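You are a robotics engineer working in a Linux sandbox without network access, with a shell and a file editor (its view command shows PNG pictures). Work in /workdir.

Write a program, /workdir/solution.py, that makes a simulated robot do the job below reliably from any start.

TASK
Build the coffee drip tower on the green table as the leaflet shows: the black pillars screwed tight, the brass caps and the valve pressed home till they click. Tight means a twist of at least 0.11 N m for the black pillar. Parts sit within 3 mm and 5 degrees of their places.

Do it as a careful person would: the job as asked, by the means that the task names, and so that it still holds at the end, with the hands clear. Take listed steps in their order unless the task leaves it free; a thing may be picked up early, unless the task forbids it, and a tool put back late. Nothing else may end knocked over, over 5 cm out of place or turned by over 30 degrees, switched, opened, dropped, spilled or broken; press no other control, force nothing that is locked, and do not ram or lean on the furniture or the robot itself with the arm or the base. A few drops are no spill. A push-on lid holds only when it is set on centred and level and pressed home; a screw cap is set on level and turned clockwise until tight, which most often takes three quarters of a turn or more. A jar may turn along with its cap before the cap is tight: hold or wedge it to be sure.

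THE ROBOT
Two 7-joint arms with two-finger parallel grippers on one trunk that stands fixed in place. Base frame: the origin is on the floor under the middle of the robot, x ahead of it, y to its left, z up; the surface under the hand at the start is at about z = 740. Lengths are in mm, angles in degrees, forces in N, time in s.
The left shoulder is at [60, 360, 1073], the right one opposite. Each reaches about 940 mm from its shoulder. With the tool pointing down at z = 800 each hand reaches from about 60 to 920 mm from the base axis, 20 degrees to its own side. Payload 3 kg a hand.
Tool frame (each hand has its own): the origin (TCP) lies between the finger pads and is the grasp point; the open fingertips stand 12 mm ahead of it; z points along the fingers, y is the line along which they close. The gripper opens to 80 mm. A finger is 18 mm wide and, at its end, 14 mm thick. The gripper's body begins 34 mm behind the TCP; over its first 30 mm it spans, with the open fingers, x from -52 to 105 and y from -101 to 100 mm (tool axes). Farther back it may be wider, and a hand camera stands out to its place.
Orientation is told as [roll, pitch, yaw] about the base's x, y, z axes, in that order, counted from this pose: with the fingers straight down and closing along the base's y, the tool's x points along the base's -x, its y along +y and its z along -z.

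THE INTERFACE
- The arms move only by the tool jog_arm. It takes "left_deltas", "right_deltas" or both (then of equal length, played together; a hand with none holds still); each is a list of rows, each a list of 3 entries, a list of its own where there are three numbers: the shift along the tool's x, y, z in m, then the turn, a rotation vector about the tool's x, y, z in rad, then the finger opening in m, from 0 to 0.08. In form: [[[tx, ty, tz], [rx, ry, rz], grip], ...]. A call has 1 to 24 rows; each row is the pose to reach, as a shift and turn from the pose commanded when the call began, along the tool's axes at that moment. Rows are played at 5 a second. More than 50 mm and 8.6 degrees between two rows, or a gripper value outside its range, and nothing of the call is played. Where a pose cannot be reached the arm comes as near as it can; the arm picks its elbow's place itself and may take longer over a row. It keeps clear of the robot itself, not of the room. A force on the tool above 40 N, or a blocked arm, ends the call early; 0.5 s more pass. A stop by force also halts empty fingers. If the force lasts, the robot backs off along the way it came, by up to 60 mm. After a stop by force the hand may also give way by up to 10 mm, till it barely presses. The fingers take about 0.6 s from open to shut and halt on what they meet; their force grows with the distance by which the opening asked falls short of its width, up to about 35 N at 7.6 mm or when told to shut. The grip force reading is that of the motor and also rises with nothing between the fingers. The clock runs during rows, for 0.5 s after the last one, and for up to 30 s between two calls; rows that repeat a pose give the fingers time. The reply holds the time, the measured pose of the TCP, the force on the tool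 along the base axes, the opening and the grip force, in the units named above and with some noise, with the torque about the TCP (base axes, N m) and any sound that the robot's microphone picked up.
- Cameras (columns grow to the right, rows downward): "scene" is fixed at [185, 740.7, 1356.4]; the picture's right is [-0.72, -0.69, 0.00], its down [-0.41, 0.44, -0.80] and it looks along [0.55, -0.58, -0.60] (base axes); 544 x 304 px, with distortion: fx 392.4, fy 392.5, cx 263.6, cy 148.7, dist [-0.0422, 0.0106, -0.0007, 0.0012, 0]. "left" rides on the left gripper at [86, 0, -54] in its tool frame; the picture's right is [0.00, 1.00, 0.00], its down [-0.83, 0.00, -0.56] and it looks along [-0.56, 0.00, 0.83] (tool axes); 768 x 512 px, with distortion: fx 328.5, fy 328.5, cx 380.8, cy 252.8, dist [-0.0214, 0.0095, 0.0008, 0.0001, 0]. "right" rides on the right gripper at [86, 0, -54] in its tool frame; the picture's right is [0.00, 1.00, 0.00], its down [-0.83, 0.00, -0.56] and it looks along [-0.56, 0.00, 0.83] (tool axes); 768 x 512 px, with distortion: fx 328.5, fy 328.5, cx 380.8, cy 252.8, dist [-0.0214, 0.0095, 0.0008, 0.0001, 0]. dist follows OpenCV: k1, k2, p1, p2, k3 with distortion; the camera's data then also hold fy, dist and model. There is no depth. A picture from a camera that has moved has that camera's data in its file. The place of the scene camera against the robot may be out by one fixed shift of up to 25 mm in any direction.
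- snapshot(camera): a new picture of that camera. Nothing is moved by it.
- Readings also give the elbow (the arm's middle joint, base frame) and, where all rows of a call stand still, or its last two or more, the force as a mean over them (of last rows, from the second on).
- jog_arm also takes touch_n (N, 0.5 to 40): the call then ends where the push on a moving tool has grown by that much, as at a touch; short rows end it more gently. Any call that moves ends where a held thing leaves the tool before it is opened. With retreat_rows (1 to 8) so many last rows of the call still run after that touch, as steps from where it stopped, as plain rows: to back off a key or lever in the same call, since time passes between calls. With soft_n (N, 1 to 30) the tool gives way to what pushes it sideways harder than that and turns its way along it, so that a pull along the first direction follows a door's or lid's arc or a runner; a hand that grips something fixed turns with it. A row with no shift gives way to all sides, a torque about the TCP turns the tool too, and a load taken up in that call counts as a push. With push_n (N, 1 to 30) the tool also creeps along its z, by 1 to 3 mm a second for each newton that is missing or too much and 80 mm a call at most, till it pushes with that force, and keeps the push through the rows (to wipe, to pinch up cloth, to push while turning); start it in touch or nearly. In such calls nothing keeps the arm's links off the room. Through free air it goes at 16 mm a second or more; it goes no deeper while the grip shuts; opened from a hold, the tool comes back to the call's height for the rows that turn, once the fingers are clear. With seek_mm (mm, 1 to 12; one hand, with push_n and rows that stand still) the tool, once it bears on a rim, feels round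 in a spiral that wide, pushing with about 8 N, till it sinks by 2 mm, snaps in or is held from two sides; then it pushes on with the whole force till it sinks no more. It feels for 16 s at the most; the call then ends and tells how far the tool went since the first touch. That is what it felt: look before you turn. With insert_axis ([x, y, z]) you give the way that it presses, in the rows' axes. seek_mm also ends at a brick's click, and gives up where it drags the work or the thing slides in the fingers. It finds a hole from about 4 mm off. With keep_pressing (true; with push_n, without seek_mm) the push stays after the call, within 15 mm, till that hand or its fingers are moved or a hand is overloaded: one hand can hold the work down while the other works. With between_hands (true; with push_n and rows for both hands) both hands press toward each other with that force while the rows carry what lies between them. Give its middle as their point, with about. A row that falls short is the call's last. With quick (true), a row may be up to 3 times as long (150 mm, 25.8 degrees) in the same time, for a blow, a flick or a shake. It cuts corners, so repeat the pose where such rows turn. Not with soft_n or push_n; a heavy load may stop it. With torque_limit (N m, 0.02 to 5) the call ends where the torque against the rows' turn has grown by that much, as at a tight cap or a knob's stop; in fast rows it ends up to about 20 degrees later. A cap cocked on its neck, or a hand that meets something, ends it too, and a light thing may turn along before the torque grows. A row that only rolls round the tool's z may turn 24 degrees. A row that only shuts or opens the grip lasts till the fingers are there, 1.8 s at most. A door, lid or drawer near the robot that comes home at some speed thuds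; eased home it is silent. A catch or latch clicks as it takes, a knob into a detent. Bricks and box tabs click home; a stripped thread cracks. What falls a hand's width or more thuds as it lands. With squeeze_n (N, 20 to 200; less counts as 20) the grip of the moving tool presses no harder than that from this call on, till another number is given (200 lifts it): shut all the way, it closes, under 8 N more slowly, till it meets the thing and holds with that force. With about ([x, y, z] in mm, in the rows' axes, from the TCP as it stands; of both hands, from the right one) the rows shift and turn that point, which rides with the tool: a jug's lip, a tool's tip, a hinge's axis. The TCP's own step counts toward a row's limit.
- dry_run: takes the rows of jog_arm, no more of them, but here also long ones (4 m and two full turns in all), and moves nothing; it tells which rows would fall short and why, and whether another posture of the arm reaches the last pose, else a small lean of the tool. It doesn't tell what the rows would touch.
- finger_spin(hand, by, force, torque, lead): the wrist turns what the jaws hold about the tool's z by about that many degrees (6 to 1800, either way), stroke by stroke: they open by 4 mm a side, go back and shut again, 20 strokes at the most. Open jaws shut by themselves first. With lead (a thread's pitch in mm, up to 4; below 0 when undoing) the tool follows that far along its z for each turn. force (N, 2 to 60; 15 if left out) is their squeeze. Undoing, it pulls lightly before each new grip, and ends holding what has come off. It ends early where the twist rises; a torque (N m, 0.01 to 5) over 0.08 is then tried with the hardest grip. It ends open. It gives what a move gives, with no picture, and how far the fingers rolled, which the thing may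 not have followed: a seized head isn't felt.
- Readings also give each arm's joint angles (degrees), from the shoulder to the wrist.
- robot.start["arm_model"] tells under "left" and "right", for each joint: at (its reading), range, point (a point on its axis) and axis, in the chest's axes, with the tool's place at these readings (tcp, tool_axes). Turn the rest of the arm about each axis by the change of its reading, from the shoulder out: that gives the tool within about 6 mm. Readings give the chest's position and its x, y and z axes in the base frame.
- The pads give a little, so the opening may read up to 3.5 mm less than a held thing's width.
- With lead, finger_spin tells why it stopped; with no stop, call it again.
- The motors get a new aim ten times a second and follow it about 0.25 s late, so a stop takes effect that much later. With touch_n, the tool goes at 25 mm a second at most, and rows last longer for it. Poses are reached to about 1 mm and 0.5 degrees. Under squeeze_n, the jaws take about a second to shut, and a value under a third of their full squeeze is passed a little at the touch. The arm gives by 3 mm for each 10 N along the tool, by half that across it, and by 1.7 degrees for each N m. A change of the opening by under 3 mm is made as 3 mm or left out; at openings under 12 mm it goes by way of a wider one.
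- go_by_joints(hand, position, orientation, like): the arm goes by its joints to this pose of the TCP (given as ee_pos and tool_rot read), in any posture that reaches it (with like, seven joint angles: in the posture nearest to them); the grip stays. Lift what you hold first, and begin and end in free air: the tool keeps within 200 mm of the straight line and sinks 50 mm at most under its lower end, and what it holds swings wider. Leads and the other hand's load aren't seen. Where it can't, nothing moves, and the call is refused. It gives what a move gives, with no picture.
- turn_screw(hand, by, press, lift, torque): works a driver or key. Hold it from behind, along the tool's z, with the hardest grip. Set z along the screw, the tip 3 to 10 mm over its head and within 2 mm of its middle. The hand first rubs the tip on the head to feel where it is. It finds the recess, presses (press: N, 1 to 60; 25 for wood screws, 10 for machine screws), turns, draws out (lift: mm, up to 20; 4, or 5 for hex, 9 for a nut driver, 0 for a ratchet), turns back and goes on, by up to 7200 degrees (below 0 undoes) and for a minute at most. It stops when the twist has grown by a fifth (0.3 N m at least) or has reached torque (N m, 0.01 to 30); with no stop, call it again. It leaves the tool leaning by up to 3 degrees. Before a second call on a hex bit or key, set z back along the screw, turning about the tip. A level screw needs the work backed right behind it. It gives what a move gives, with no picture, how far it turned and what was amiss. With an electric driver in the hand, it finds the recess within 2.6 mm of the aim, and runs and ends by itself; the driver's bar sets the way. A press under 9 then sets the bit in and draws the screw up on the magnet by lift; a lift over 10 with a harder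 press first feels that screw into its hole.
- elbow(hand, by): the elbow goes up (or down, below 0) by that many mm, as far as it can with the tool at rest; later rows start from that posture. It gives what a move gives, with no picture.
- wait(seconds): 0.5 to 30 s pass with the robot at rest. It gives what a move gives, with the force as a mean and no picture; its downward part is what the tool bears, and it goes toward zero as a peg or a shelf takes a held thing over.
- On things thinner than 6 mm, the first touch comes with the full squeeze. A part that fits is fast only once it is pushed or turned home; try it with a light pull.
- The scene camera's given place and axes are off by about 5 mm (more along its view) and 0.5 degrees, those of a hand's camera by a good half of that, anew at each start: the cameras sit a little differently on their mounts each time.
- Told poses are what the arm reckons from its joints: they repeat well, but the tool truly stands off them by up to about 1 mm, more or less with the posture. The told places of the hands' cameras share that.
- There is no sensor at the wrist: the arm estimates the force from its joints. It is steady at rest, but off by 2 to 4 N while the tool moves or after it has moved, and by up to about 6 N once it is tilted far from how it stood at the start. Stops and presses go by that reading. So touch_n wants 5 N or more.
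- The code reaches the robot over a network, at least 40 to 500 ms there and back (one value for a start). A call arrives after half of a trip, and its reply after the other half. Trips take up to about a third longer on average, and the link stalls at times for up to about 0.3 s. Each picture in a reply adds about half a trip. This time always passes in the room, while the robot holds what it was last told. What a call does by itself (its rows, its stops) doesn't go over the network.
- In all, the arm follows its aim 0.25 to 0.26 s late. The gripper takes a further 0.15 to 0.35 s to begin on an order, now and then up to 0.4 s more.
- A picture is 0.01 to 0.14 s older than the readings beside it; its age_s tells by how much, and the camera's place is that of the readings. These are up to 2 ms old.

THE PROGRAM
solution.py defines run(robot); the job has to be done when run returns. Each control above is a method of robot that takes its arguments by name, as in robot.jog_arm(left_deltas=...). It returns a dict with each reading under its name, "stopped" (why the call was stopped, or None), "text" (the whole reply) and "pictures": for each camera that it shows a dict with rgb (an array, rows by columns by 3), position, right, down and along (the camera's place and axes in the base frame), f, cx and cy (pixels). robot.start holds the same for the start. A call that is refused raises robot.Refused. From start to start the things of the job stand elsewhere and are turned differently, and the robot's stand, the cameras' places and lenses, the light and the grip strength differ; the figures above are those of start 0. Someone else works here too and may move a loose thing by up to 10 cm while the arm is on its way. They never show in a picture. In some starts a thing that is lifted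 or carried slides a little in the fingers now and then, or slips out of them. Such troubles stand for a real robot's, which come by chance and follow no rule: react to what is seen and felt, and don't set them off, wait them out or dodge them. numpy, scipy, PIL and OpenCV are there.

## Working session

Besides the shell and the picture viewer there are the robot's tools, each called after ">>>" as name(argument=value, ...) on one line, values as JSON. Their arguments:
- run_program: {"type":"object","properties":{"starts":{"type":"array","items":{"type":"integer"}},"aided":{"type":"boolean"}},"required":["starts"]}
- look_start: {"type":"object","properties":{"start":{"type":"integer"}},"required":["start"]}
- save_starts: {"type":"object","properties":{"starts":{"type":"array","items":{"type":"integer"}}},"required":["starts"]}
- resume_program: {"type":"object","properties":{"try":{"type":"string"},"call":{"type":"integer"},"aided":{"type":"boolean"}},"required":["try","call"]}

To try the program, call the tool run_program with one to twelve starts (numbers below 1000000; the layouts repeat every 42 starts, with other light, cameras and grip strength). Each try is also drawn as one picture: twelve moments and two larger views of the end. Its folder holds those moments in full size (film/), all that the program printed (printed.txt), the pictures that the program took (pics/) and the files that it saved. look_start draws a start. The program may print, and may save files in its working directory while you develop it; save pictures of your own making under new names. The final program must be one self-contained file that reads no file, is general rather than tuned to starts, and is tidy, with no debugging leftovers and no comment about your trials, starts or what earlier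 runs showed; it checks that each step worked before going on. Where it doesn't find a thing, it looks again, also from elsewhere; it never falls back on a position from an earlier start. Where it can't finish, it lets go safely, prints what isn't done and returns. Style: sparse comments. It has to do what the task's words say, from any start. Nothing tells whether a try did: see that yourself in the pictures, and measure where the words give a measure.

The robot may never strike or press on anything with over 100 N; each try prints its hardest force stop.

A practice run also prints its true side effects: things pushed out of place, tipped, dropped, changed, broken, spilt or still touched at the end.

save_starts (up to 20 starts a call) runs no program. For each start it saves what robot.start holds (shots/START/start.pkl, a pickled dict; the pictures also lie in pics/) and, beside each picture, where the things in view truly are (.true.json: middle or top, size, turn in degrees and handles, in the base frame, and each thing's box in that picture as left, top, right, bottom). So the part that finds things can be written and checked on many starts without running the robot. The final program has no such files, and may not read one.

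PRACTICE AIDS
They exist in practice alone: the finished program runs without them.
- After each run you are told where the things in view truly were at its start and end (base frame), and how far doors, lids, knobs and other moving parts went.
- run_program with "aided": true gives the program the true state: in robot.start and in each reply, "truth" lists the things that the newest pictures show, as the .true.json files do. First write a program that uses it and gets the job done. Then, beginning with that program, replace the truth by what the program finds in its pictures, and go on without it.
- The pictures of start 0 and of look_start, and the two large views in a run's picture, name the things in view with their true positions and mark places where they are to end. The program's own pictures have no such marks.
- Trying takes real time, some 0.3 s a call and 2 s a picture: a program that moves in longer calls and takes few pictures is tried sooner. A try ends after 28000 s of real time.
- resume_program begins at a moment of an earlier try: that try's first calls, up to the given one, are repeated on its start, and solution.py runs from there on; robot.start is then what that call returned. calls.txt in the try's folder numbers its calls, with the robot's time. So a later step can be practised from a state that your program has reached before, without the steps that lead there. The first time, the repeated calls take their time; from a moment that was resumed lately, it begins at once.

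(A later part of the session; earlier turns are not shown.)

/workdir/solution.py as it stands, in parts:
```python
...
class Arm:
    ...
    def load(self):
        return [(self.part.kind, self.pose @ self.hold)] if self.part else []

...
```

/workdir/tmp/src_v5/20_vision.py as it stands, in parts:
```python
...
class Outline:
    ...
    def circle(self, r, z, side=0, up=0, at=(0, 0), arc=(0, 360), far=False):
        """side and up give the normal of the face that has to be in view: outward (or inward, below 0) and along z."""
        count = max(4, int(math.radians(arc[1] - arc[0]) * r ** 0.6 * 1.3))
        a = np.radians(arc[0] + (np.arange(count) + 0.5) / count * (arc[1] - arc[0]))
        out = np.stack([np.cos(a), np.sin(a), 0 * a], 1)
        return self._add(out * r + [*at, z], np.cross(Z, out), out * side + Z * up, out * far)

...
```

>>> run_program(starts=[162,163,164,165,166,167,168,169,170,171,172,173])

```text
start 162: the program ran to its end; ended at 1196 s after 447 calls; force stops 0; side effects: none; picture: runs/066_start162/film.png
truly, at the start (base frame, mm): beech pillar middle [647.0, -139.0, 811.0], turned -92.0 degrees; beech pillar middle [645.0, -194.0, 811.0], turned -92.0 degrees; beech pillar middle [643.0, -249.0, 811.0], turned -92.0 degrees; walnut ring middle [553.0, 199.0, 745.0], turned -87.0 degrees; walnut ring middle [729.0, 319.0, 745.0], turned 90.0 degrees; amber carafe middle [542.0, 322.0, 774.0], turned -77.0 degrees; grounds glass middle [378.0, 49.0, 774.0], turned -162.0 degrees; blue drip tank middle [350.0, 182.0, 779.0], turned -92.0 degrees; stem filter middle [766.0, -113.0, 766.0], turned -86.0 degrees; drip spreader middle [693.0, 194.0, 748.0], turned -13.0 degrees; tank cover middle [738.0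, -7.0, 748.0], turned -22.0 degrees; black pillar middle [577.0, -136.0, 814.0], turned -92.0 degrees; brass cap middle [690.0, -310.0, 748.0], turned -158.0 degrees; black pillar middle [575.0, -191.0, 814.0], turned -92.0 degrees; brass cap middle [594.0, -303.0, 760.0], turned -30.0 degrees; black pillar middle [573.0, -246.0, 814.0], turned -92.0 degrees
truly, at the end (base frame, mm): beech pillar middle [628.0, -2.0, 932.0], turned -133.0 degrees; beech pillar middle [552.0, 62.0, 932.0], turned -147.0 degrees; beech pillar middle [534.0, -36.0, 932.0], turned -43.0 degrees; walnut ring middle [585.0, 5.0, 868.0], turned -100.0 degrees; walnut ring middle [566.0, 22.0, 978.0], turned 20.0 degrees; amber carafe middle [572.0, 8.0, 797.0], turned -56.0 degrees; grounds glass middle [571.0, 8.0, 889.0], turned -174.0 degrees; blue drip tank middle [572.0, 9.0, 1004.0], turned -102.0 degrees; stem filter middle [571.0, 8.0, 885.0], turned -112.0 degrees; drip spreader middle [570.0, 8.0, 924.0], turned -8.0 degrees; tank cover middle [572.0, 8.0, 1044.0], turned -17.0 degrees; black pillar middle [629.0, -2.0, 825.0], turned -69.0 degrees; brass cap middle [534.0, -36.0, 993.0], turned -68.0 degrees; black pillar middle [534.0, -36.0, 825.0], turned -54.0 degrees; brass cap middle [628.0, -2.0, 993.0], turned -52.0 degrees; black pillar middle [552.0, 62.0, 825.0], turned -143.0 degrees
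The drip tower is built.

start 163: the program ran to its end; ended at 1416 s after 536 calls; force stops 0; side effects: none; picture: runs/066_start163/film.png
truly, at the start (base frame, mm): beech pillar middle [666.0, -124.0, 811.0], turned -91.0 degrees; beech pillar middle [665.0, -179.0, 811.0], turned -91.0 degrees; beech pillar middle [663.0, -234.0, 811.0], turned -91.0 degrees; walnut ring middle [560.0, 178.0, 745.0], turned -95.0 degrees; walnut ring middle [705.0, 193.0, 745.0], turned -97.0 degrees; amber carafe middle [430.0, 315.0, 774.0], turned -13.0 degrees; grounds glass middle [579.0, 348.0, 774.0], turned -178.0 degrees; blue drip tank middle [674.0, 331.0, 779.0], turned 51.0 degrees; stem filter middle [845.0, -122.0, 766.0], turned 8.0 degrees; drip spreader middle [760.0, -90.0, 748.0], turned 40.0 degrees; tank cover middle [414.0, 175.0, 748.0], turned 131.0 degrees; black pillar middle [596.0, -122.0, 814.0], turned -91.0 degrees; brass cap middle [565.0, 149.0, 758.0], turned 76.0 degrees; black pillar middle [595.0, -177.0, 814.0], turned -91.0 degrees; brass cap middle [459.0, -132.0, 748.0], turned 170.0 degrees; black pillar middle [593.0, -232.0, 814.0], turned -91.0 degrees
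truly, at the end (base frame, mm): beech pillar middle [626.0, 0.0, 932.0], turned -136.0 degrees; beech pillar middle [562.0, 78.0, 932.0], turned -41.0 degrees; beech pillar middle [527.0, -16.0, 932.0], turned 26.0 degrees; walnut ring middle [584.0, 15.0, 978.0], turned -111.0 degrees; walnut ring middle [585.0, 15.0, 868.0], turned -111.0 degrees; amber carafe middle [571.0, 20.0, 797.0], turned 42.0 degrees; grounds glass middle [571.0, 21.0, 889.0], turned 177.0 degrees; blue drip tank middle [571.0, 20.0, 1004.0], turned 31.0 degrees; stem filter middle [570.0, 21.0, 885.0], turned -46.0 degrees; drip spreader middle [570.0, 21.0, 924.0], turned 109.0 degrees; tank cover middle [571.0, 21.0, 1044.0], turned 141.0 degrees; black pillar middle [626.0, 0.0, 825.0], turned -80.0 degrees; brass cap middle [626.0, 0.0, 993.0], turned -65.0 degrees; black pillar middle [562.0, 77.0, 825.0], turned -64.0 degrees; brass cap middle [562.0, 78.0, 993.0], turned 54.0 degrees; black pillar middle [527.0, -17.0, 825.0], turned 130.0 degrees
Setback: the black pillar slipped out.
Setback: the beech pillar is not where it was.
Setback: no way to take and place the beech pillar.
Setback: no way to shift the beech pillar.
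Setback: the drip valve slipped out.
The drip tower is built.

start 164: the program ran to its end; ended at 1518 s after 527 calls; force stops 0; side effects: none; picture: runs/066_start164/film.png
truly, at the start (base frame, mm): beech pillar middle [696.0, -121.0, 811.0], turned -76.0 degrees; beech pillar middle [709.0, -174.0, 811.0], turned -76.0 degrees; beech pillar middle [722.0, -228.0, 811.0], turned -76.0 degrees; walnut ring middle [513.0, 234.0, 745.0], turned -109.0 degrees; walnut ring middle [832.0, 162.0, 745.0], turned -95.0 degrees; amber carafe middle [513.0, 372.0, 774.0], turned 1.0 degrees; grounds glass middle [701.0, 224.0, 774.0], turned -50.0 degrees; blue drip tank middle [770.0, 320.0, 779.0], turned -12.0 degrees; stem filter middle [514.0, -370.0, 766.0], turned 91.0 degrees; drip spreader middle [828.0, 40.0, 748.0], turned -11.0 degrees; tank cover middle [489.0, -7.0, 748.0], turned 59.0 degrees; black pillar middle [628.0, -137.0, 814.0], turned -76.0 degrees; brass cap middle [710.0, 133.0, 748.0], turned -154.0 degrees; black pillar middle [641.0, -191.0, 814.0], turned -76.0 degrees; brass cap middle [529.0, 59.0, 748.0], turned 175.0 degrees; black pillar middle [654.0, -244.0, 814.0], turned -76.0 degrees
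truly, at the end (base frame, mm): beech pillar middle [665.0, 72.0, 932.0], turned -152.0 degrees; beech pillar middle [637.0, -25.0, 932.0], turned -63.0 degrees; beech pillar middle [734.0, -1.0, 932.0], turned -122.0 degrees; walnut ring middle [692.0, 11.0, 868.0], turned -106.0 degrees; walnut ring middle [693.0, 12.0, 978.0], turned -106.0 degrees; amber carafe middle [679.0, 15.0, 797.0], turned 30.0 degrees; grounds glass middle [678.0, 14.0, 889.0], turned -75.0 degrees; blue drip tank middle [678.0, 17.0, 1004.0], turned -29.0 degrees; stem filter middle [677.0, 15.0, 885.0], turned 140.0 degrees; drip spreader middle [677.0, 15.0, 924.0], turned -32.0 degrees; tank cover middle [678.0, 16.0, 1044.0], turned 73.0 degrees; black pillar middle [734.0, -1.0, 825.0], turned -90.0 degrees; brass cap middle [665.0, 72.0, 993.0], turned 50.0 degrees; black pillar middle [636.0, -25.0, 825.0], turned -30.0 degrees; brass cap middle [637.0, -25.0, 993.0], turned 94.0 degrees; black pillar middle [664.0, 71.0, 825.0], turned -149.0 degrees
Setback: the drip spreader is not where it was.
Setback: the brass cap has tipped in the fingers.
Setback: the brass cap is not seen in its place.
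The drip tower is built.

start 165: the program ran to its end; ended at 1359 s after 456 calls; force stops 0; side effects: none; picture: runs/066_start165/film.png
truly, at the start (base frame, mm): beech pillar middle [635.0, -181.0, 811.0], turned -94.0 degrees; beech pillar middle [631.0, -236.0, 811.0], turned -94.0 degrees; beech pillar middle [627.0, -290.0, 811.0], turned -94.0 degrees; walnut ring middle [440.0, 128.0, 745.0], turned -177.0 degrees; walnut ring middle [582.0, 167.0, 745.0], turned -87.0 degrees; amber carafe middle [420.0, 297.0, 774.0], turned -78.0 degrees; grounds glass middle [568.0, 300.0, 774.0], turned -121.0 degrees; blue drip tank middle [727.0, 294.0, 779.0], turned -132.0 degrees; stem filter middle [837.0, -47.0, 766.0], turned -104.0 degrees; drip spreader middle [418.0, -68.0, 748.0], turned 125.0 degrees; tank cover middle [713.0, 69.0, 748.0], turned -80.0 degrees; black pillar middle [565.0, -175.0, 814.0], turned -94.0 degrees; brass cap middle [466.0, -388.0, 748.0], turned -24.0 degrees; black pillar middle [561.0, -230.0, 814.0], turned -94.0 degrees; brass cap middle [430.0, -224.0, 748.0], turned -24.0 degrees; black pillar middle [557.0, -285.0, 814.0], turned -94.0 degrees
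truly, at the end (base frame, mm): beech pillar middle [633.0, -55.0, 932.0], turned -141.0 degrees; beech pillar middle [563.0, 17.0, 932.0], turned -156.0 degrees; beech pillar middle [535.0, -80.0, 932.0], turned -50.0 degrees; walnut ring middle [566.0, -50.0, 868.0], turned 134.0 degrees; walnut ring middle [591.0, -44.0, 978.0], turned -106.0 degrees; amber carafe middle [577.0, -40.0, 797.0], turned -4.0 degrees; grounds glass middle [578.0, -39.0, 889.0], turned -138.0 degrees; blue drip tank middle [576.0, -39.0, 1004.0], turned -149.0 degrees; stem filter middle [578.0, -39.0, 885.0], turned -135.0 degrees; drip spreader middle [577.0, -40.0, 924.0], turned 140.0 degrees; tank cover middle [576.0, -39.0, 1044.0], turned -125.0 degrees; black pillar middle [632.0, -56.0, 825.0], turned -74.0 degrees; brass cap middle [535.0, -80.0, 993.0], turned -47.0 degrees; black pillar middle [535.0, -80.0, 825.0], turned -60.0 degrees; brass cap middle [563.0, 17.0, 993.0], turned 17.0 degrees; black pillar middle [563.0, 17.0, 825.0], turned -150.0 degrees
Setback: the fingers missed the drip spreader.
The drip tower is built.

start 166: the program ran to its end; ended at 1197 s after 430 calls; force stops 0; side effects: none; picture: runs/066_start166/film.png
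truly, at the start (base frame, mm): beech pillar middle [640.0, -183.0, 811.0], turned -110.0 degrees; beech pillar middle [621.0, -235.0, 811.0], turned -110.0 degrees; beech pillar middle [602.0, -286.0, 811.0], turned -110.0 degrees; walnut ring middle [472.0, 192.0, 745.0], turned -92.0 degrees; walnut ring middle [668.0, 228.0, 745.0], turned -14.0 degrees; amber carafe middle [317.0, 210.0, 774.0], turned 20.0 degrees; grounds glass middle [762.0, 97.0, 774.0], turned -23.0 degrees; blue drip tank middle [630.0, 388.0, 779.0], turned -56.0 degrees; stem filter middle [739.0, -280.0, 766.0], turned 12.0 degrees; drip spreader middle [833.0, -146.0, 748.0], turned -64.0 degrees; tank cover middle [733.0, -49.0, 748.0], turned 31.0 degrees; black pillar middle [574.0, -159.0, 814.0], turned -110.0 degrees; brass cap middle [810.0, -61.0, 748.0], turned 114.0 degrees; black pillar middle [555.0, -211.0, 814.0], turned -110.0 degrees; brass cap middle [556.0, 121.0, 748.0], turned 153.0 degrees; black pillar middle [536.0, -263.0, 814.0], turned -110.0 degrees
truly, at the end (base frame, mm): beech pillar middle [635.0, -2.0, 932.0], turned -136.0 degrees; beech pillar middle [560.0, 65.0, 932.0], turned -150.0 degrees; beech pillar middle [540.0, -34.0, 932.0], turned -120.0 degrees; walnut ring middle [593.0, 7.0, 868.0], turned -101.0 degrees; walnut ring middle [573.0, 24.0, 978.0], turned 19.0 degrees; amber carafe middle [577.0, 10.0, 797.0], turned 8.0 degrees; grounds glass middle [579.0, 9.0, 889.0], turned -34.0 degrees; blue drip tank middle [578.0, 8.0, 1004.0], turned -68.0 degrees; stem filter middle [578.0, 9.0, 885.0], turned 16.0 degrees; drip spreader middle [578.0, 9.0, 924.0], turned -45.0 degrees; tank cover middle [578.0, 10.0, 1044.0], turned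 110.0 degrees; black pillar middle [635.0, -2.0, 825.0], turned -70.0 degrees; brass cap middle [540.0, -34.0, 993.0], turned 118.0 degrees; black pillar middle [540.0, -34.0, 825.0], turned -56.0 degrees; brass cap middle [560.0, 65.0, 993.0], turned 7.0 degrees; black pillar middle [560.0, 65.0, 825.0], turned -145.0 degrees
Setback: the brass cap has moved.
The drip tower is built.

start 167: the program ran to its end; ended at 1324 s after 482 calls; force stops 0; side effects: none; picture: runs/066_start167/film.png
truly, at the start (base frame, mm): beech pillar middle [644.0, -142.0, 811.0], turned -87.0 degrees; beech pillar middle [647.0, -197.0, 811.0], turned -87.0 degrees; beech pillar middle [650.0, -252.0, 811.0], turned -87.0 degrees; walnut ring middle [547.0, 208.0, 745.0], turned -78.0 degrees; walnut ring middle [693.0, 217.0, 745.0], turned -93.0 degrees; amber carafe middle [374.0, 179.0, 774.0], turned 8.0 degrees; grounds glass middle [495.0, 389.0, 774.0], turned 83.0 degrees; blue drip tank middle [582.0, 361.0, 779.0], turned -120.0 degrees; stem filter middle [424.0, -247.0, 766.0], turned 65.0 degrees; drip spreader middle [716.0, -67.0, 748.0], turned -96.0 degrees; tank cover middle [738.0, 77.0, 748.0], turned -96.0 degrees; black pillar middle [574.0, -146.0, 814.0], turned -87.0 degrees; brass cap middle [720.0, -207.0, 748.0], turned -145.0 degrees; black pillar middle [577.0, -201.0, 814.0], turned -87.0 degrees; brass cap middle [534.0, 110.0, 748.0], turned -175.0 degrees; black pillar middle [580.0, -256.0, 814.0], turned -87.0 degrees
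truly, at the end (base frame, mm): beech pillar middle [638.0, -1.0, 932.0], turned -128.0 degrees; beech pillar middle [563.0, 66.0, 932.0], turned -145.0 degrees; beech pillar middle [543.0, -33.0, 932.0], turned -54.0 degrees; walnut ring middle [577.0, 25.0, 978.0], turned 18.0 degrees; walnut ring middle [596.0, 7.0, 868.0], turned -102.0 degrees; amber carafe middle [581.0, 10.0, 797.0], turned -5.0 degrees; grounds glass middle [582.0, 10.0, 889.0], turned 58.0 degrees; blue drip tank middle [582.0, 9.0, 1004.0], turned -131.0 degrees; stem filter middle [582.0, 10.0, 885.0], turned 94.0 degrees; drip spreader middle [581.0, 10.0, 924.0], turned -33.0 degrees; tank cover middle [582.0, 10.0, 1044.0], turned -93.0 degrees; black pillar middle [638.0, -1.0, 825.0], turned -67.0 degrees; brass cap middle [563.0, 66.0, 993.0], turned 18.0 degrees; black pillar middle [543.0, -32.0, 825.0], turned -44.0 degrees; brass cap middle [638.0, -1.0, 993.0], turned -69.0 degrees; black pillar middle [563.0, 66.0, 825.0], turned -143.0 degrees
The drip tower is built.

start 168: the program ran to its end; ended at 1338 s after 431 calls; force stops 0; side effects: none; picture: runs/066_start168/film.png
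truly, at the start (base frame, mm): beech pillar middle [695.0, -19.0, 811.0], turned -94.0 degrees; beech pillar middle [691.0, -74.0, 811.0], turned -94.0 degrees; beech pillar middle [688.0, -129.0, 811.0], turned -94.0 degrees; walnut ring middle [494.0, 274.0, 745.0], turned 28.0 degrees; walnut ring middle [801.0, 288.0, 745.0], turned -92.0 degrees; amber carafe middle [637.0, 486.0, 774.0], turned -18.0 degrees; grounds glass middle [631.0, 380.0, 774.0], turned 113.0 degrees; blue drip tank middle [738.0, 415.0, 779.0], turned 90.0 degrees; stem filter middle [796.0, 178.0, 766.0], turned -166.0 degrees; drip spreader middle [790.0, -101.0, 748.0], turned -31.0 degrees; tank cover middle [535.0, 118.0, 748.0], turned -176.0 degrees; black pillar middle [625.0, -14.0, 814.0], turned -94.0 degrees; brass cap middle [768.0, -245.0, 748.0], turned 59.0 degrees; black pillar middle [622.0, -69.0, 814.0], turned -94.0 degrees; brass cap middle [683.0, -279.0, 748.0], turned 47.0 degrees; black pillar middle [618.0, -124.0, 814.0], turned -94.0 degrees
truly, at the end (base frame, mm): beech pillar middle [635.0, 78.0, 932.0], turned -126.0 degrees; beech pillar middle [733.0, 99.0, 932.0], turned -25.0 degrees; beech pillar middle [666.0, 174.0, 932.0], turned -82.0 degrees; walnut ring middle [675.0, 132.0, 868.0], turned 12.0 degrees; walnut ring middle [691.0, 113.0, 978.0], turned -108.0 degrees; amber carafe middle [678.0, 117.0, 797.0], turned -66.0 degrees; grounds glass middle [678.0, 118.0, 889.0], turned 94.0 degrees; blue drip tank middle [677.0, 117.0, 1004.0], turned 72.0 degrees; stem filter middle [678.0, 118.0, 885.0], turned -49.0 degrees; drip spreader middle [679.0, 118.0, 924.0], turned -124.0 degrees; tank cover middle [677.0, 117.0, 1044.0],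 turned -119.0 degrees; black pillar middle [733.0, 99.0, 825.0], turned -94.0 degrees; brass cap middle [666.0, 175.0, 993.0], turned 70.0 degrees; black pillar middle [635.0, 79.0, 825.0], turned -31.0 degrees; brass cap middle [733.0, 99.0, 993.0], turned -91.0 degrees; black pillar middle [666.0, 174.0, 825.0], turned 14.0 degrees
Setback: the beech pillar slipped out.
The drip tower is built.

start 169: the program ran to its end; ended at 1466 s after 543 calls; force stops 0; side effects: none; picture: runs/066_start169/film.png
truly, at the start (base frame, mm): beech pillar middle [773.0, -77.0, 811.0], turned -91.0 degrees; beech pillar middle [772.0, -132.0, 811.0], turned -91.0 degrees; beech pillar middle [770.0, -187.0, 811.0], turned -91.0 degrees; walnut ring middle [480.0, 176.0, 745.0], turned 91.0 degrees; walnut ring middle [711.0, 264.0, 745.0], turned -133.0 degrees; amber carafe middle [495.0, 373.0, 774.0], turned 86.0 degrees; grounds glass middle [734.0, 417.0, 774.0], turned -82.0 degrees; blue drip tank middle [865.0, 381.0, 779.0], turned -3.0 degrees; stem filter middle [895.0, -149.0, 766.0], turned 73.0 degrees; drip spreader middle [847.0, -52.0, 748.0], turned -79.0 degrees; tank cover middle [846.0, 111.0, 748.0], turned 32.0 degrees; black pillar middle [703.0, -75.0, 814.0], turned -91.0 degrees; brass cap middle [654.0, -111.0, 760.0], turned -160.0 degrees; black pillar middle [702.0, -130.0, 814.0], turned -91.0 degrees; brass cap middle [558.0, -91.0, 748.0], turned 167.0 degrees; black pillar middle [700.0, -185.0, 814.0], turned -91.0 degrees
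truly, at the end (base frame, mm): beech pillar middle [737.0, 51.0, 932.0], turned -77.0 degrees; beech pillar middle [661.0, 117.0, 932.0], turned -117.0 degrees; beech pillar middle [641.0, 18.0, 932.0], turned -43.0 degrees; walnut ring middle [674.0, 75.0, 868.0], turned 19.0 degrees; walnut ring middle [670.0, 51.0, 978.0], turned 138.0 degrees; amber carafe middle [680.0, 61.0, 797.0], turned 120.0 degrees; grounds glass middle [679.0, 61.0, 889.0], turned -93.0 degrees; blue drip tank middle [679.0, 62.0, 1004.0], turned -59.0 degrees; stem filter middle [678.0, 62.0, 885.0], turned -157.0 degrees; drip spreader middle [679.0, 62.0, 924.0], turned -59.0 degrees; tank cover middle [680.0, 62.0, 1044.0], turned 95.0 degrees; black pillar middle [737.0, 51.0, 825.0], turned -69.0 degrees; brass cap middle [737.0, 51.0, 993.0], turned -110.0 degrees; black pillar middle [642.0, 18.0, 825.0], turned -54.0 degrees; brass cap middle [661.0, 117.0, 993.0], turned 50.0 degrees; black pillar middle [661.0, 116.0, 825.0], turned -143.0 degrees
Setback: the brass cap slipped out.
Setback: the stem filter slipped out.
Setback: the beech pillar slipped out.
Setback: the beech pillar slipped out.
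Setback: the beech pillar slipped out.
Setback: the brass cap slipped out.
The drip tower is built.

start 170: the program ran to its end; ended at 1144 s after 429 calls; force stops 0; side effects: none; picture: runs/066_start170/film.png
truly, at the start (base frame, mm): beech pillar middle [722.0, -51.0, 811.0], turned -82.0 degrees; beech pillar middle [729.0, -106.0, 811.0], turned -82.0 degrees; beech pillar middle [736.0, -160.0, 811.0], turned -82.0 degrees; walnut ring middle [572.0, 284.0, 745.0], turned -173.0 degrees; walnut ring middle [437.0, 119.0, 745.0], turned 168.0 degrees; amber carafe middle [593.0, 423.0, 774.0], turned 94.0 degrees; grounds glass middle [423.0, 409.0, 774.0], turned -56.0 degrees; blue drip tank middle [408.0, 263.0, 779.0], turned -7.0 degrees; stem filter middle [689.0, 270.0, 766.0], turned 42.0 degrees; drip spreader middle [773.0, 155.0, 748.0], turned -141.0 degrees; tank cover middle [827.0, 17.0, 748.0], turned 173.0 degrees; black pillar middle [652.0, -61.0, 814.0], turned -82.0 degrees; brass cap middle [545.0, -154.0, 748.0], turned 126.0 degrees; black pillar middle [660.0, -115.0, 814.0], turned -82.0 degrees; brass cap middle [490.0, -141.0, 748.0], turned -126.0 degrees; black pillar middle [667.0, -170.0, 814.0], turned -82.0 degrees
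truly, at the end (base frame, mm): beech pillar middle [685.0, 104.0, 932.0], turned -60.0 degrees; beech pillar middle [591.0, 67.0, 932.0], turned -62.0 degrees; beech pillar middle [606.0, 166.0, 932.0], turned -135.0 degrees; walnut ring middle [618.0, 100.0, 978.0], turned 141.0 degrees; walnut ring middle [619.0, 101.0, 868.0], turned 142.0 degrees; amber carafe middle [627.0, 113.0, 797.0], turned -53.0 degrees; grounds glass middle [627.0, 113.0, 889.0], turned -94.0 degrees; blue drip tank middle [628.0, 112.0, 1004.0], turned -30.0 degrees; stem filter middle [627.0, 113.0, 885.0], turned 4.0 degrees; drip spreader middle [627.0, 113.0, 924.0], turned -118.0 degrees; tank cover middle [627.0, 112.0, 1044.0], turned -121.0 degrees; black pillar middle [685.0, 104.0, 825.0], turned -51.0 degrees; brass cap middle [591.0, 67.0, 993.0], turned -111.0 degrees; black pillar middle [591.0, 67.0, 825.0], turned -53.0 degrees; brass cap middle [606.0, 166.0, 993.0], turned 37.0 degrees; black pillar middle [606.0, 167.0, 825.0], turned -142.0 degrees
The drip tower is built.

start 171: the program ran to its end; ended at 1394 s after 480 calls; force stops 0; side effects: none; picture: runs/066_start171/film.png
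truly, at the start (base frame, mm): beech pillar middle [679.0, -214.0, 811.0], turned -92.0 degrees; beech pillar middle [677.0, -269.0, 811.0], turned -92.0 degrees; beech pillar middle [675.0, -324.0, 811.0], turned -92.0 degrees; walnut ring middle [382.0, 170.0, 745.0], turned 100.0 degrees; walnut ring middle [709.0, 170.0, 745.0], turned -87.0 degrees; amber carafe middle [540.0, 285.0, 774.0], turned -81.0 degrees; grounds glass middle [630.0, 319.0, 774.0], turned 0.0 degrees; blue drip tank middle [708.0, 296.0, 779.0], turned -86.0 degrees; stem filter middle [359.0, -204.0, 766.0], turned 170.0 degrees; drip spreader middle [812.0, -102.0, 748.0], turned -25.0 degrees; tank cover middle [584.0, 124.0, 748.0], turned 44.0 degrees; black pillar middle [609.0, -211.0, 814.0], turned -92.0 degrees; brass cap middle [614.0, -426.0, 748.0], turned 69.0 degrees; black pillar middle [607.0, -266.0, 814.0], turned -92.0 degrees; brass cap middle [794.0, -185.0, 748.0], turned -175.0 degrees; black pillar middle [605.0, -321.0, 814.0], turned -92.0 degrees
truly, at the end (base frame, mm): beech pillar middle [634.0, -50.0, 932.0], turned -131.0 degrees; beech pillar middle [556.0, 13.0, 932.0], turned -146.0 degrees; beech pillar middle [540.0, -85.0, 932.0], turned -43.0 degrees; walnut ring middle [571.0, -27.0, 868.0], turned 21.0 degrees; walnut ring middle [591.0, -43.0, 978.0], turned -99.0 degrees; amber carafe middle [576.0, -40.0, 797.0], turned -90.0 degrees; grounds glass middle [575.0, -42.0, 889.0], turned -12.0 degrees; blue drip tank middle [577.0, -41.0, 1004.0], turned -125.0 degrees; stem filter middle [575.0, -41.0, 885.0], turned -171.0 degrees; drip spreader middle [576.0, -41.0, 924.0], turned -41.0 degrees; tank cover middle [577.0, -41.0, 1044.0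], turned -115.0 degrees; black pillar middle [557.0, 14.0, 825.0], turned -23.0 degrees; brass cap middle [540.0, -85.0, 993.0], turned -40.0 degrees; black pillar middle [540.0, -85.0, 825.0], turned -53.0 degrees; brass cap middle [556.0, 14.0, 993.0], turned 48.0 degrees; black pillar middle [634.0, -50.0, 825.0], turned -127.0 degrees
Setback: the black pillar slipped out.
Setback: the drip spreader slipped out.
The drip tower is built.

start 172: the program ran to its end; ended at 1287 s after 427 calls; force stops 0; side effects: none; picture: runs/066_start172/film.png
truly, at the start (base frame, mm): beech pillar middle [621.0, -132.0, 811.0], turned -95.0 degrees; beech pillar middle [616.0, -187.0, 811.0], turned -95.0 degrees; beech pillar middle [611.0, -241.0, 811.0], turned -95.0 degrees; walnut ring middle [613.0, 200.0, 745.0], turned -85.0 degrees; walnut ring middle [755.0, 193.0, 745.0], turned -97.0 degrees; amber carafe middle [506.0, 387.0, 774.0], turned 102.0 degrees; grounds glass middle [648.0, 363.0, 774.0], turned -151.0 degrees; blue drip tank middle [767.0, 322.0, 779.0], turned 94.0 degrees; stem filter middle [850.0, -81.0, 766.0], turned 3.0 degrees; drip spreader middle [784.0, -305.0, 748.0], turned -72.0 degrees; tank cover middle [492.0, 195.0, 748.0], turned 73.0 degrees; black pillar middle [551.0, -126.0, 814.0], turned -95.0 degrees; brass cap middle [630.0, -383.0, 748.0], turned -5.0 degrees; black pillar middle [546.0, -181.0, 814.0], turned -95.0 degrees; brass cap middle [748.0, -191.0, 748.0], turned -156.0 degrees; black pillar middle [542.0, -236.0, 814.0], turned -95.0 degrees
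truly, at the end (base frame, mm): beech pillar middle [615.0, 69.0, 932.0], turned -157.0 degrees; beech pillar middle [588.0, -28.0, 932.0], turned -51.0 degrees; walnut ring middle [644.0, 9.0, 978.0], turned -106.0 degrees; walnut ring middle [644.0, 9.0, 868.0], turned -106.0 degrees; amber carafe middle [628.0, 12.0, 797.0], turned 116.0 degrees; grounds glass middle [630.0, 14.0, 889.0], turned -167.0 degrees; blue drip tank middle [630.0, 12.0, 1004.0], turned 78.0 degrees; stem filter middle [630.0, 15.0, 885.0], turned 92.0 degrees; drip spreader middle [629.0, 13.0, 924.0], turned -58.0 degrees; tank cover middle [630.0, 12.0, 1044.0], turned 57.0 degrees; black pillar middle [685.0, -3.0, 825.0], turned -74.0 degrees; brass cap middle [685.0, -3.0, 993.0], turned -64.0 degrees; black pillar middle [587.0, -28.0, 825.0], turned -46.0 degrees; brass cap middle [615.0, 69.0, 993.0], turned 44.0 degrees; black pillar middle [615.0, 69.0, 825.0], turned -149.0 degrees; brass cap middle [587.0, -28.0, 993.0], turned -63.0 degrees
The drip tower is built.

start 173: the program ran to its end; ended at 1404 s after 554 calls; force stops 0; side effects: none; picture: runs/066_start173/film.png
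truly, at the start (base frame, mm): beech pillar middle [721.0, -68.0, 811.0], turned -81.0 degrees; beech pillar middle [729.0, -122.0, 811.0], turned -81.0 degrees; beech pillar middle [738.0, -177.0, 811.0], turned -81.0 degrees; walnut ring middle [643.0, 325.0, 745.0], turned -92.0 degrees; walnut ring middle [791.0, 290.0, 745.0], turned -87.0 degrees; amber carafe middle [505.0, 336.0, 774.0], turned 117.0 degrees; grounds glass middle [711.0, 490.0, 774.0], turned 31.0 degrees; blue drip tank middle [815.0, 429.0, 779.0], turned 125.0 degrees; stem filter middle [833.0, 40.0, 766.0], turned 86.0 degrees; drip spreader middle [883.0, -91.0, 748.0], turned -145.0 degrees; tank cover middle [817.0, 166.0, 748.0], turned -80.0 degrees; black pillar middle [652.0, -78.0, 814.0], turned -81.0 degrees; brass cap middle [524.0, -60.0, 748.0], turned 74.0 degrees; black pillar middle [660.0, -133.0, 814.0], turned -81.0 degrees; brass cap middle [694.0, -133.0, 760.0], turned 96.0 degrees; black pillar middle [668.0, -187.0, 814.0], turned -81.0 degrees
truly, at the end (base frame, mm): beech pillar middle [643.0, 68.0, 932.0], turned -120.0 degrees; beech pillar middle [657.0, 169.0, 932.0], turned -46.0 degrees; beech pillar middle [736.0, 106.0, 932.0], turned -136.0 degrees; walnut ring middle [692.0, 112.0, 978.0], turned -98.0 degrees; walnut ring middle [693.0, 112.0, 868.0], turned -98.0 degrees; amber carafe middle [679.0, 115.0, 797.0], turned 154.0 degrees; grounds glass middle [678.0, 114.0, 889.0], turned 7.0 degrees; blue drip tank middle [677.0, 115.0, 1004.0], turned 118.0 degrees; stem filter middle [677.0, 115.0, 885.0], turned -13.0 degrees; drip spreader middle [677.0, 114.0, 924.0], turned -108.0 degrees; tank cover middle [677.0, 114.0, 1044.0],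 turned -27.0 degrees; black pillar middle [736.0, 106.0, 825.0], turned 8.0 degrees; brass cap middle [657.0, 169.0, 993.0], turned 42.0 degrees; black pillar middle [657.0, 168.0, 825.0], turned -113.0 degrees; brass cap middle [736.0, 106.0, 993.0], turned -97.0 degrees; black pillar middle [643.0, 69.0, 825.0], turned -53.0 degrees
The drip tower is built.
```

```bash
cd /workdir; cmp solution.py tmp/final_v4.py && echo same; python3 - <<'E'
import cv2,glob,json,numpy as np
axes={162:(571.5,8),163:(571.7,20),164:(678,15),165:(576.7,-39.7),166:(578.3,9.7),167:(581.3,11),168:(678,117.3),169:(680,61.7),170:(627.3,112.7),171:(577,-40.3),172:(629,12.7),173:(678.7,114.3)}
ims=[]
for s,(x,y) in axes.items():
    f=sorted(g for g in glob.glob(f'runs/066_start{s}/pics/*.png') if 'scene' not in g)[-1]
    c=json.load(open(f[:-4]+'.json')); im=cv2.imread(f)
    d=np.array([x,y,1020.])-c['position']; R=np.array([c[k] for k in ('right','down','along')]); q=R@d
    u,v=c['f']*q[0]/q[2]+c['cx'],c['f']*q[1]/q[2]+c['cy']; w=c['f']*200/q[2]; k=330/w
    o=cv2.warpAffine(im,np.array([[k,0,165-k*u],[0,k,165-k*v]]),(330,330),flags=cv2.INTER_CUBIC)
    cv2.putText(o,str(s),(4,18),0,0.6,(0,0,255),2); ims.append(o)
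cv2.imwrite('tmp/m.png',np.vstack([np.hstack(ims[i:i+4]) for i in (0,4,8)]))
E
```

```text
same
```

View /workdir/tmp/m.png

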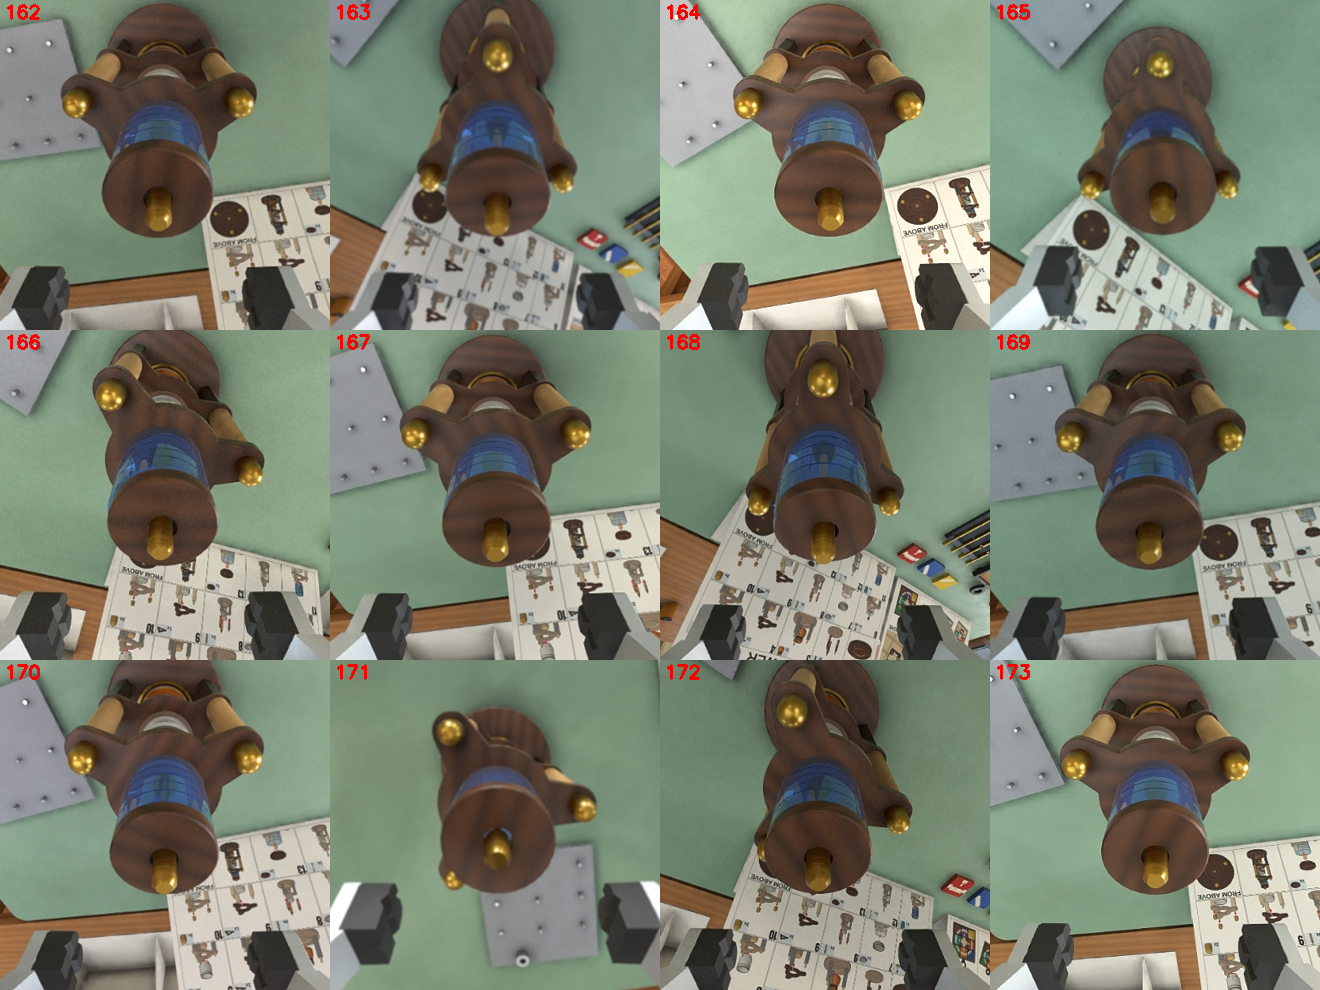

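```bash
cd /workdir; python3 - <<'E'
import cv2,glob,json,numpy as np
far={164:(734,-1),166:(635,-2),170:(685,104)}
ims=[]
for s,(x,y) in far.items():
    fs=sorted(g for g in glob.glob(f'runs/066_start{s}/pics/*.png') if 'scene' not in g)[-9:]
    for f in fs[-8::2]:
        c=json.load(open(f[:-4]+'.json')); im=cv2.imread(f)
        q=np.array([c[k] for k in ('right','down','along')])@(np.array([x,y,993.])-c['position'])
        if q[2]<30: ims.append(np.zeros((240,240,3),np.uint8)); continue
        u,v=c['f']*q[0]/q[2]+c['cx'],c['f']*q[1]/q[2]+c['cy']; k=240/(c['f']*130/q[2])
        o=cv2.warpAffine(im,np.array([[k,0,120-k*u],[0,k,120-k*v]]),(240,240),flags=cv2.INTER_CUBIC)
        cv2.circle(o,(120,120),28,(255,0,255),1); cv2.putText(o,f'{s} {f[-13:-4]}',(4,16),0,0.5,(0,0,255),1); ims.append(o)
    e=cv2.imread(sorted(glob.glob(f'runs/066_start{s}/film/*.png'))[-1]); h,w=e.shape[:2]
    ims.append(cv2.resize(e[:int(h*.7),int(w*.3):int(w*.3)+int(h*.7)],(240,240),interpolation=cv2.INTER_CUBIC))
cv2.imwrite('tmp/m.png',np.vstack([np.hstack(ims[i:i+5]) for i in (0,5,10)]))
E
```

```text
(no output)
```

View /workdir/tmp/m.png

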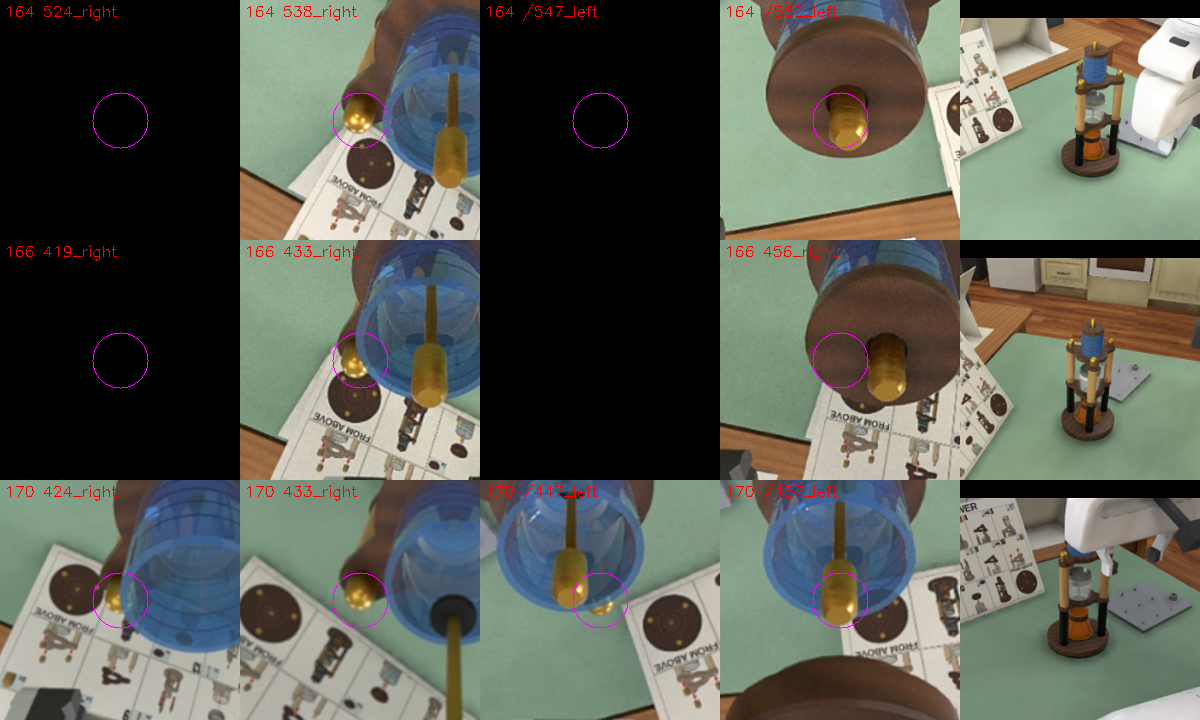

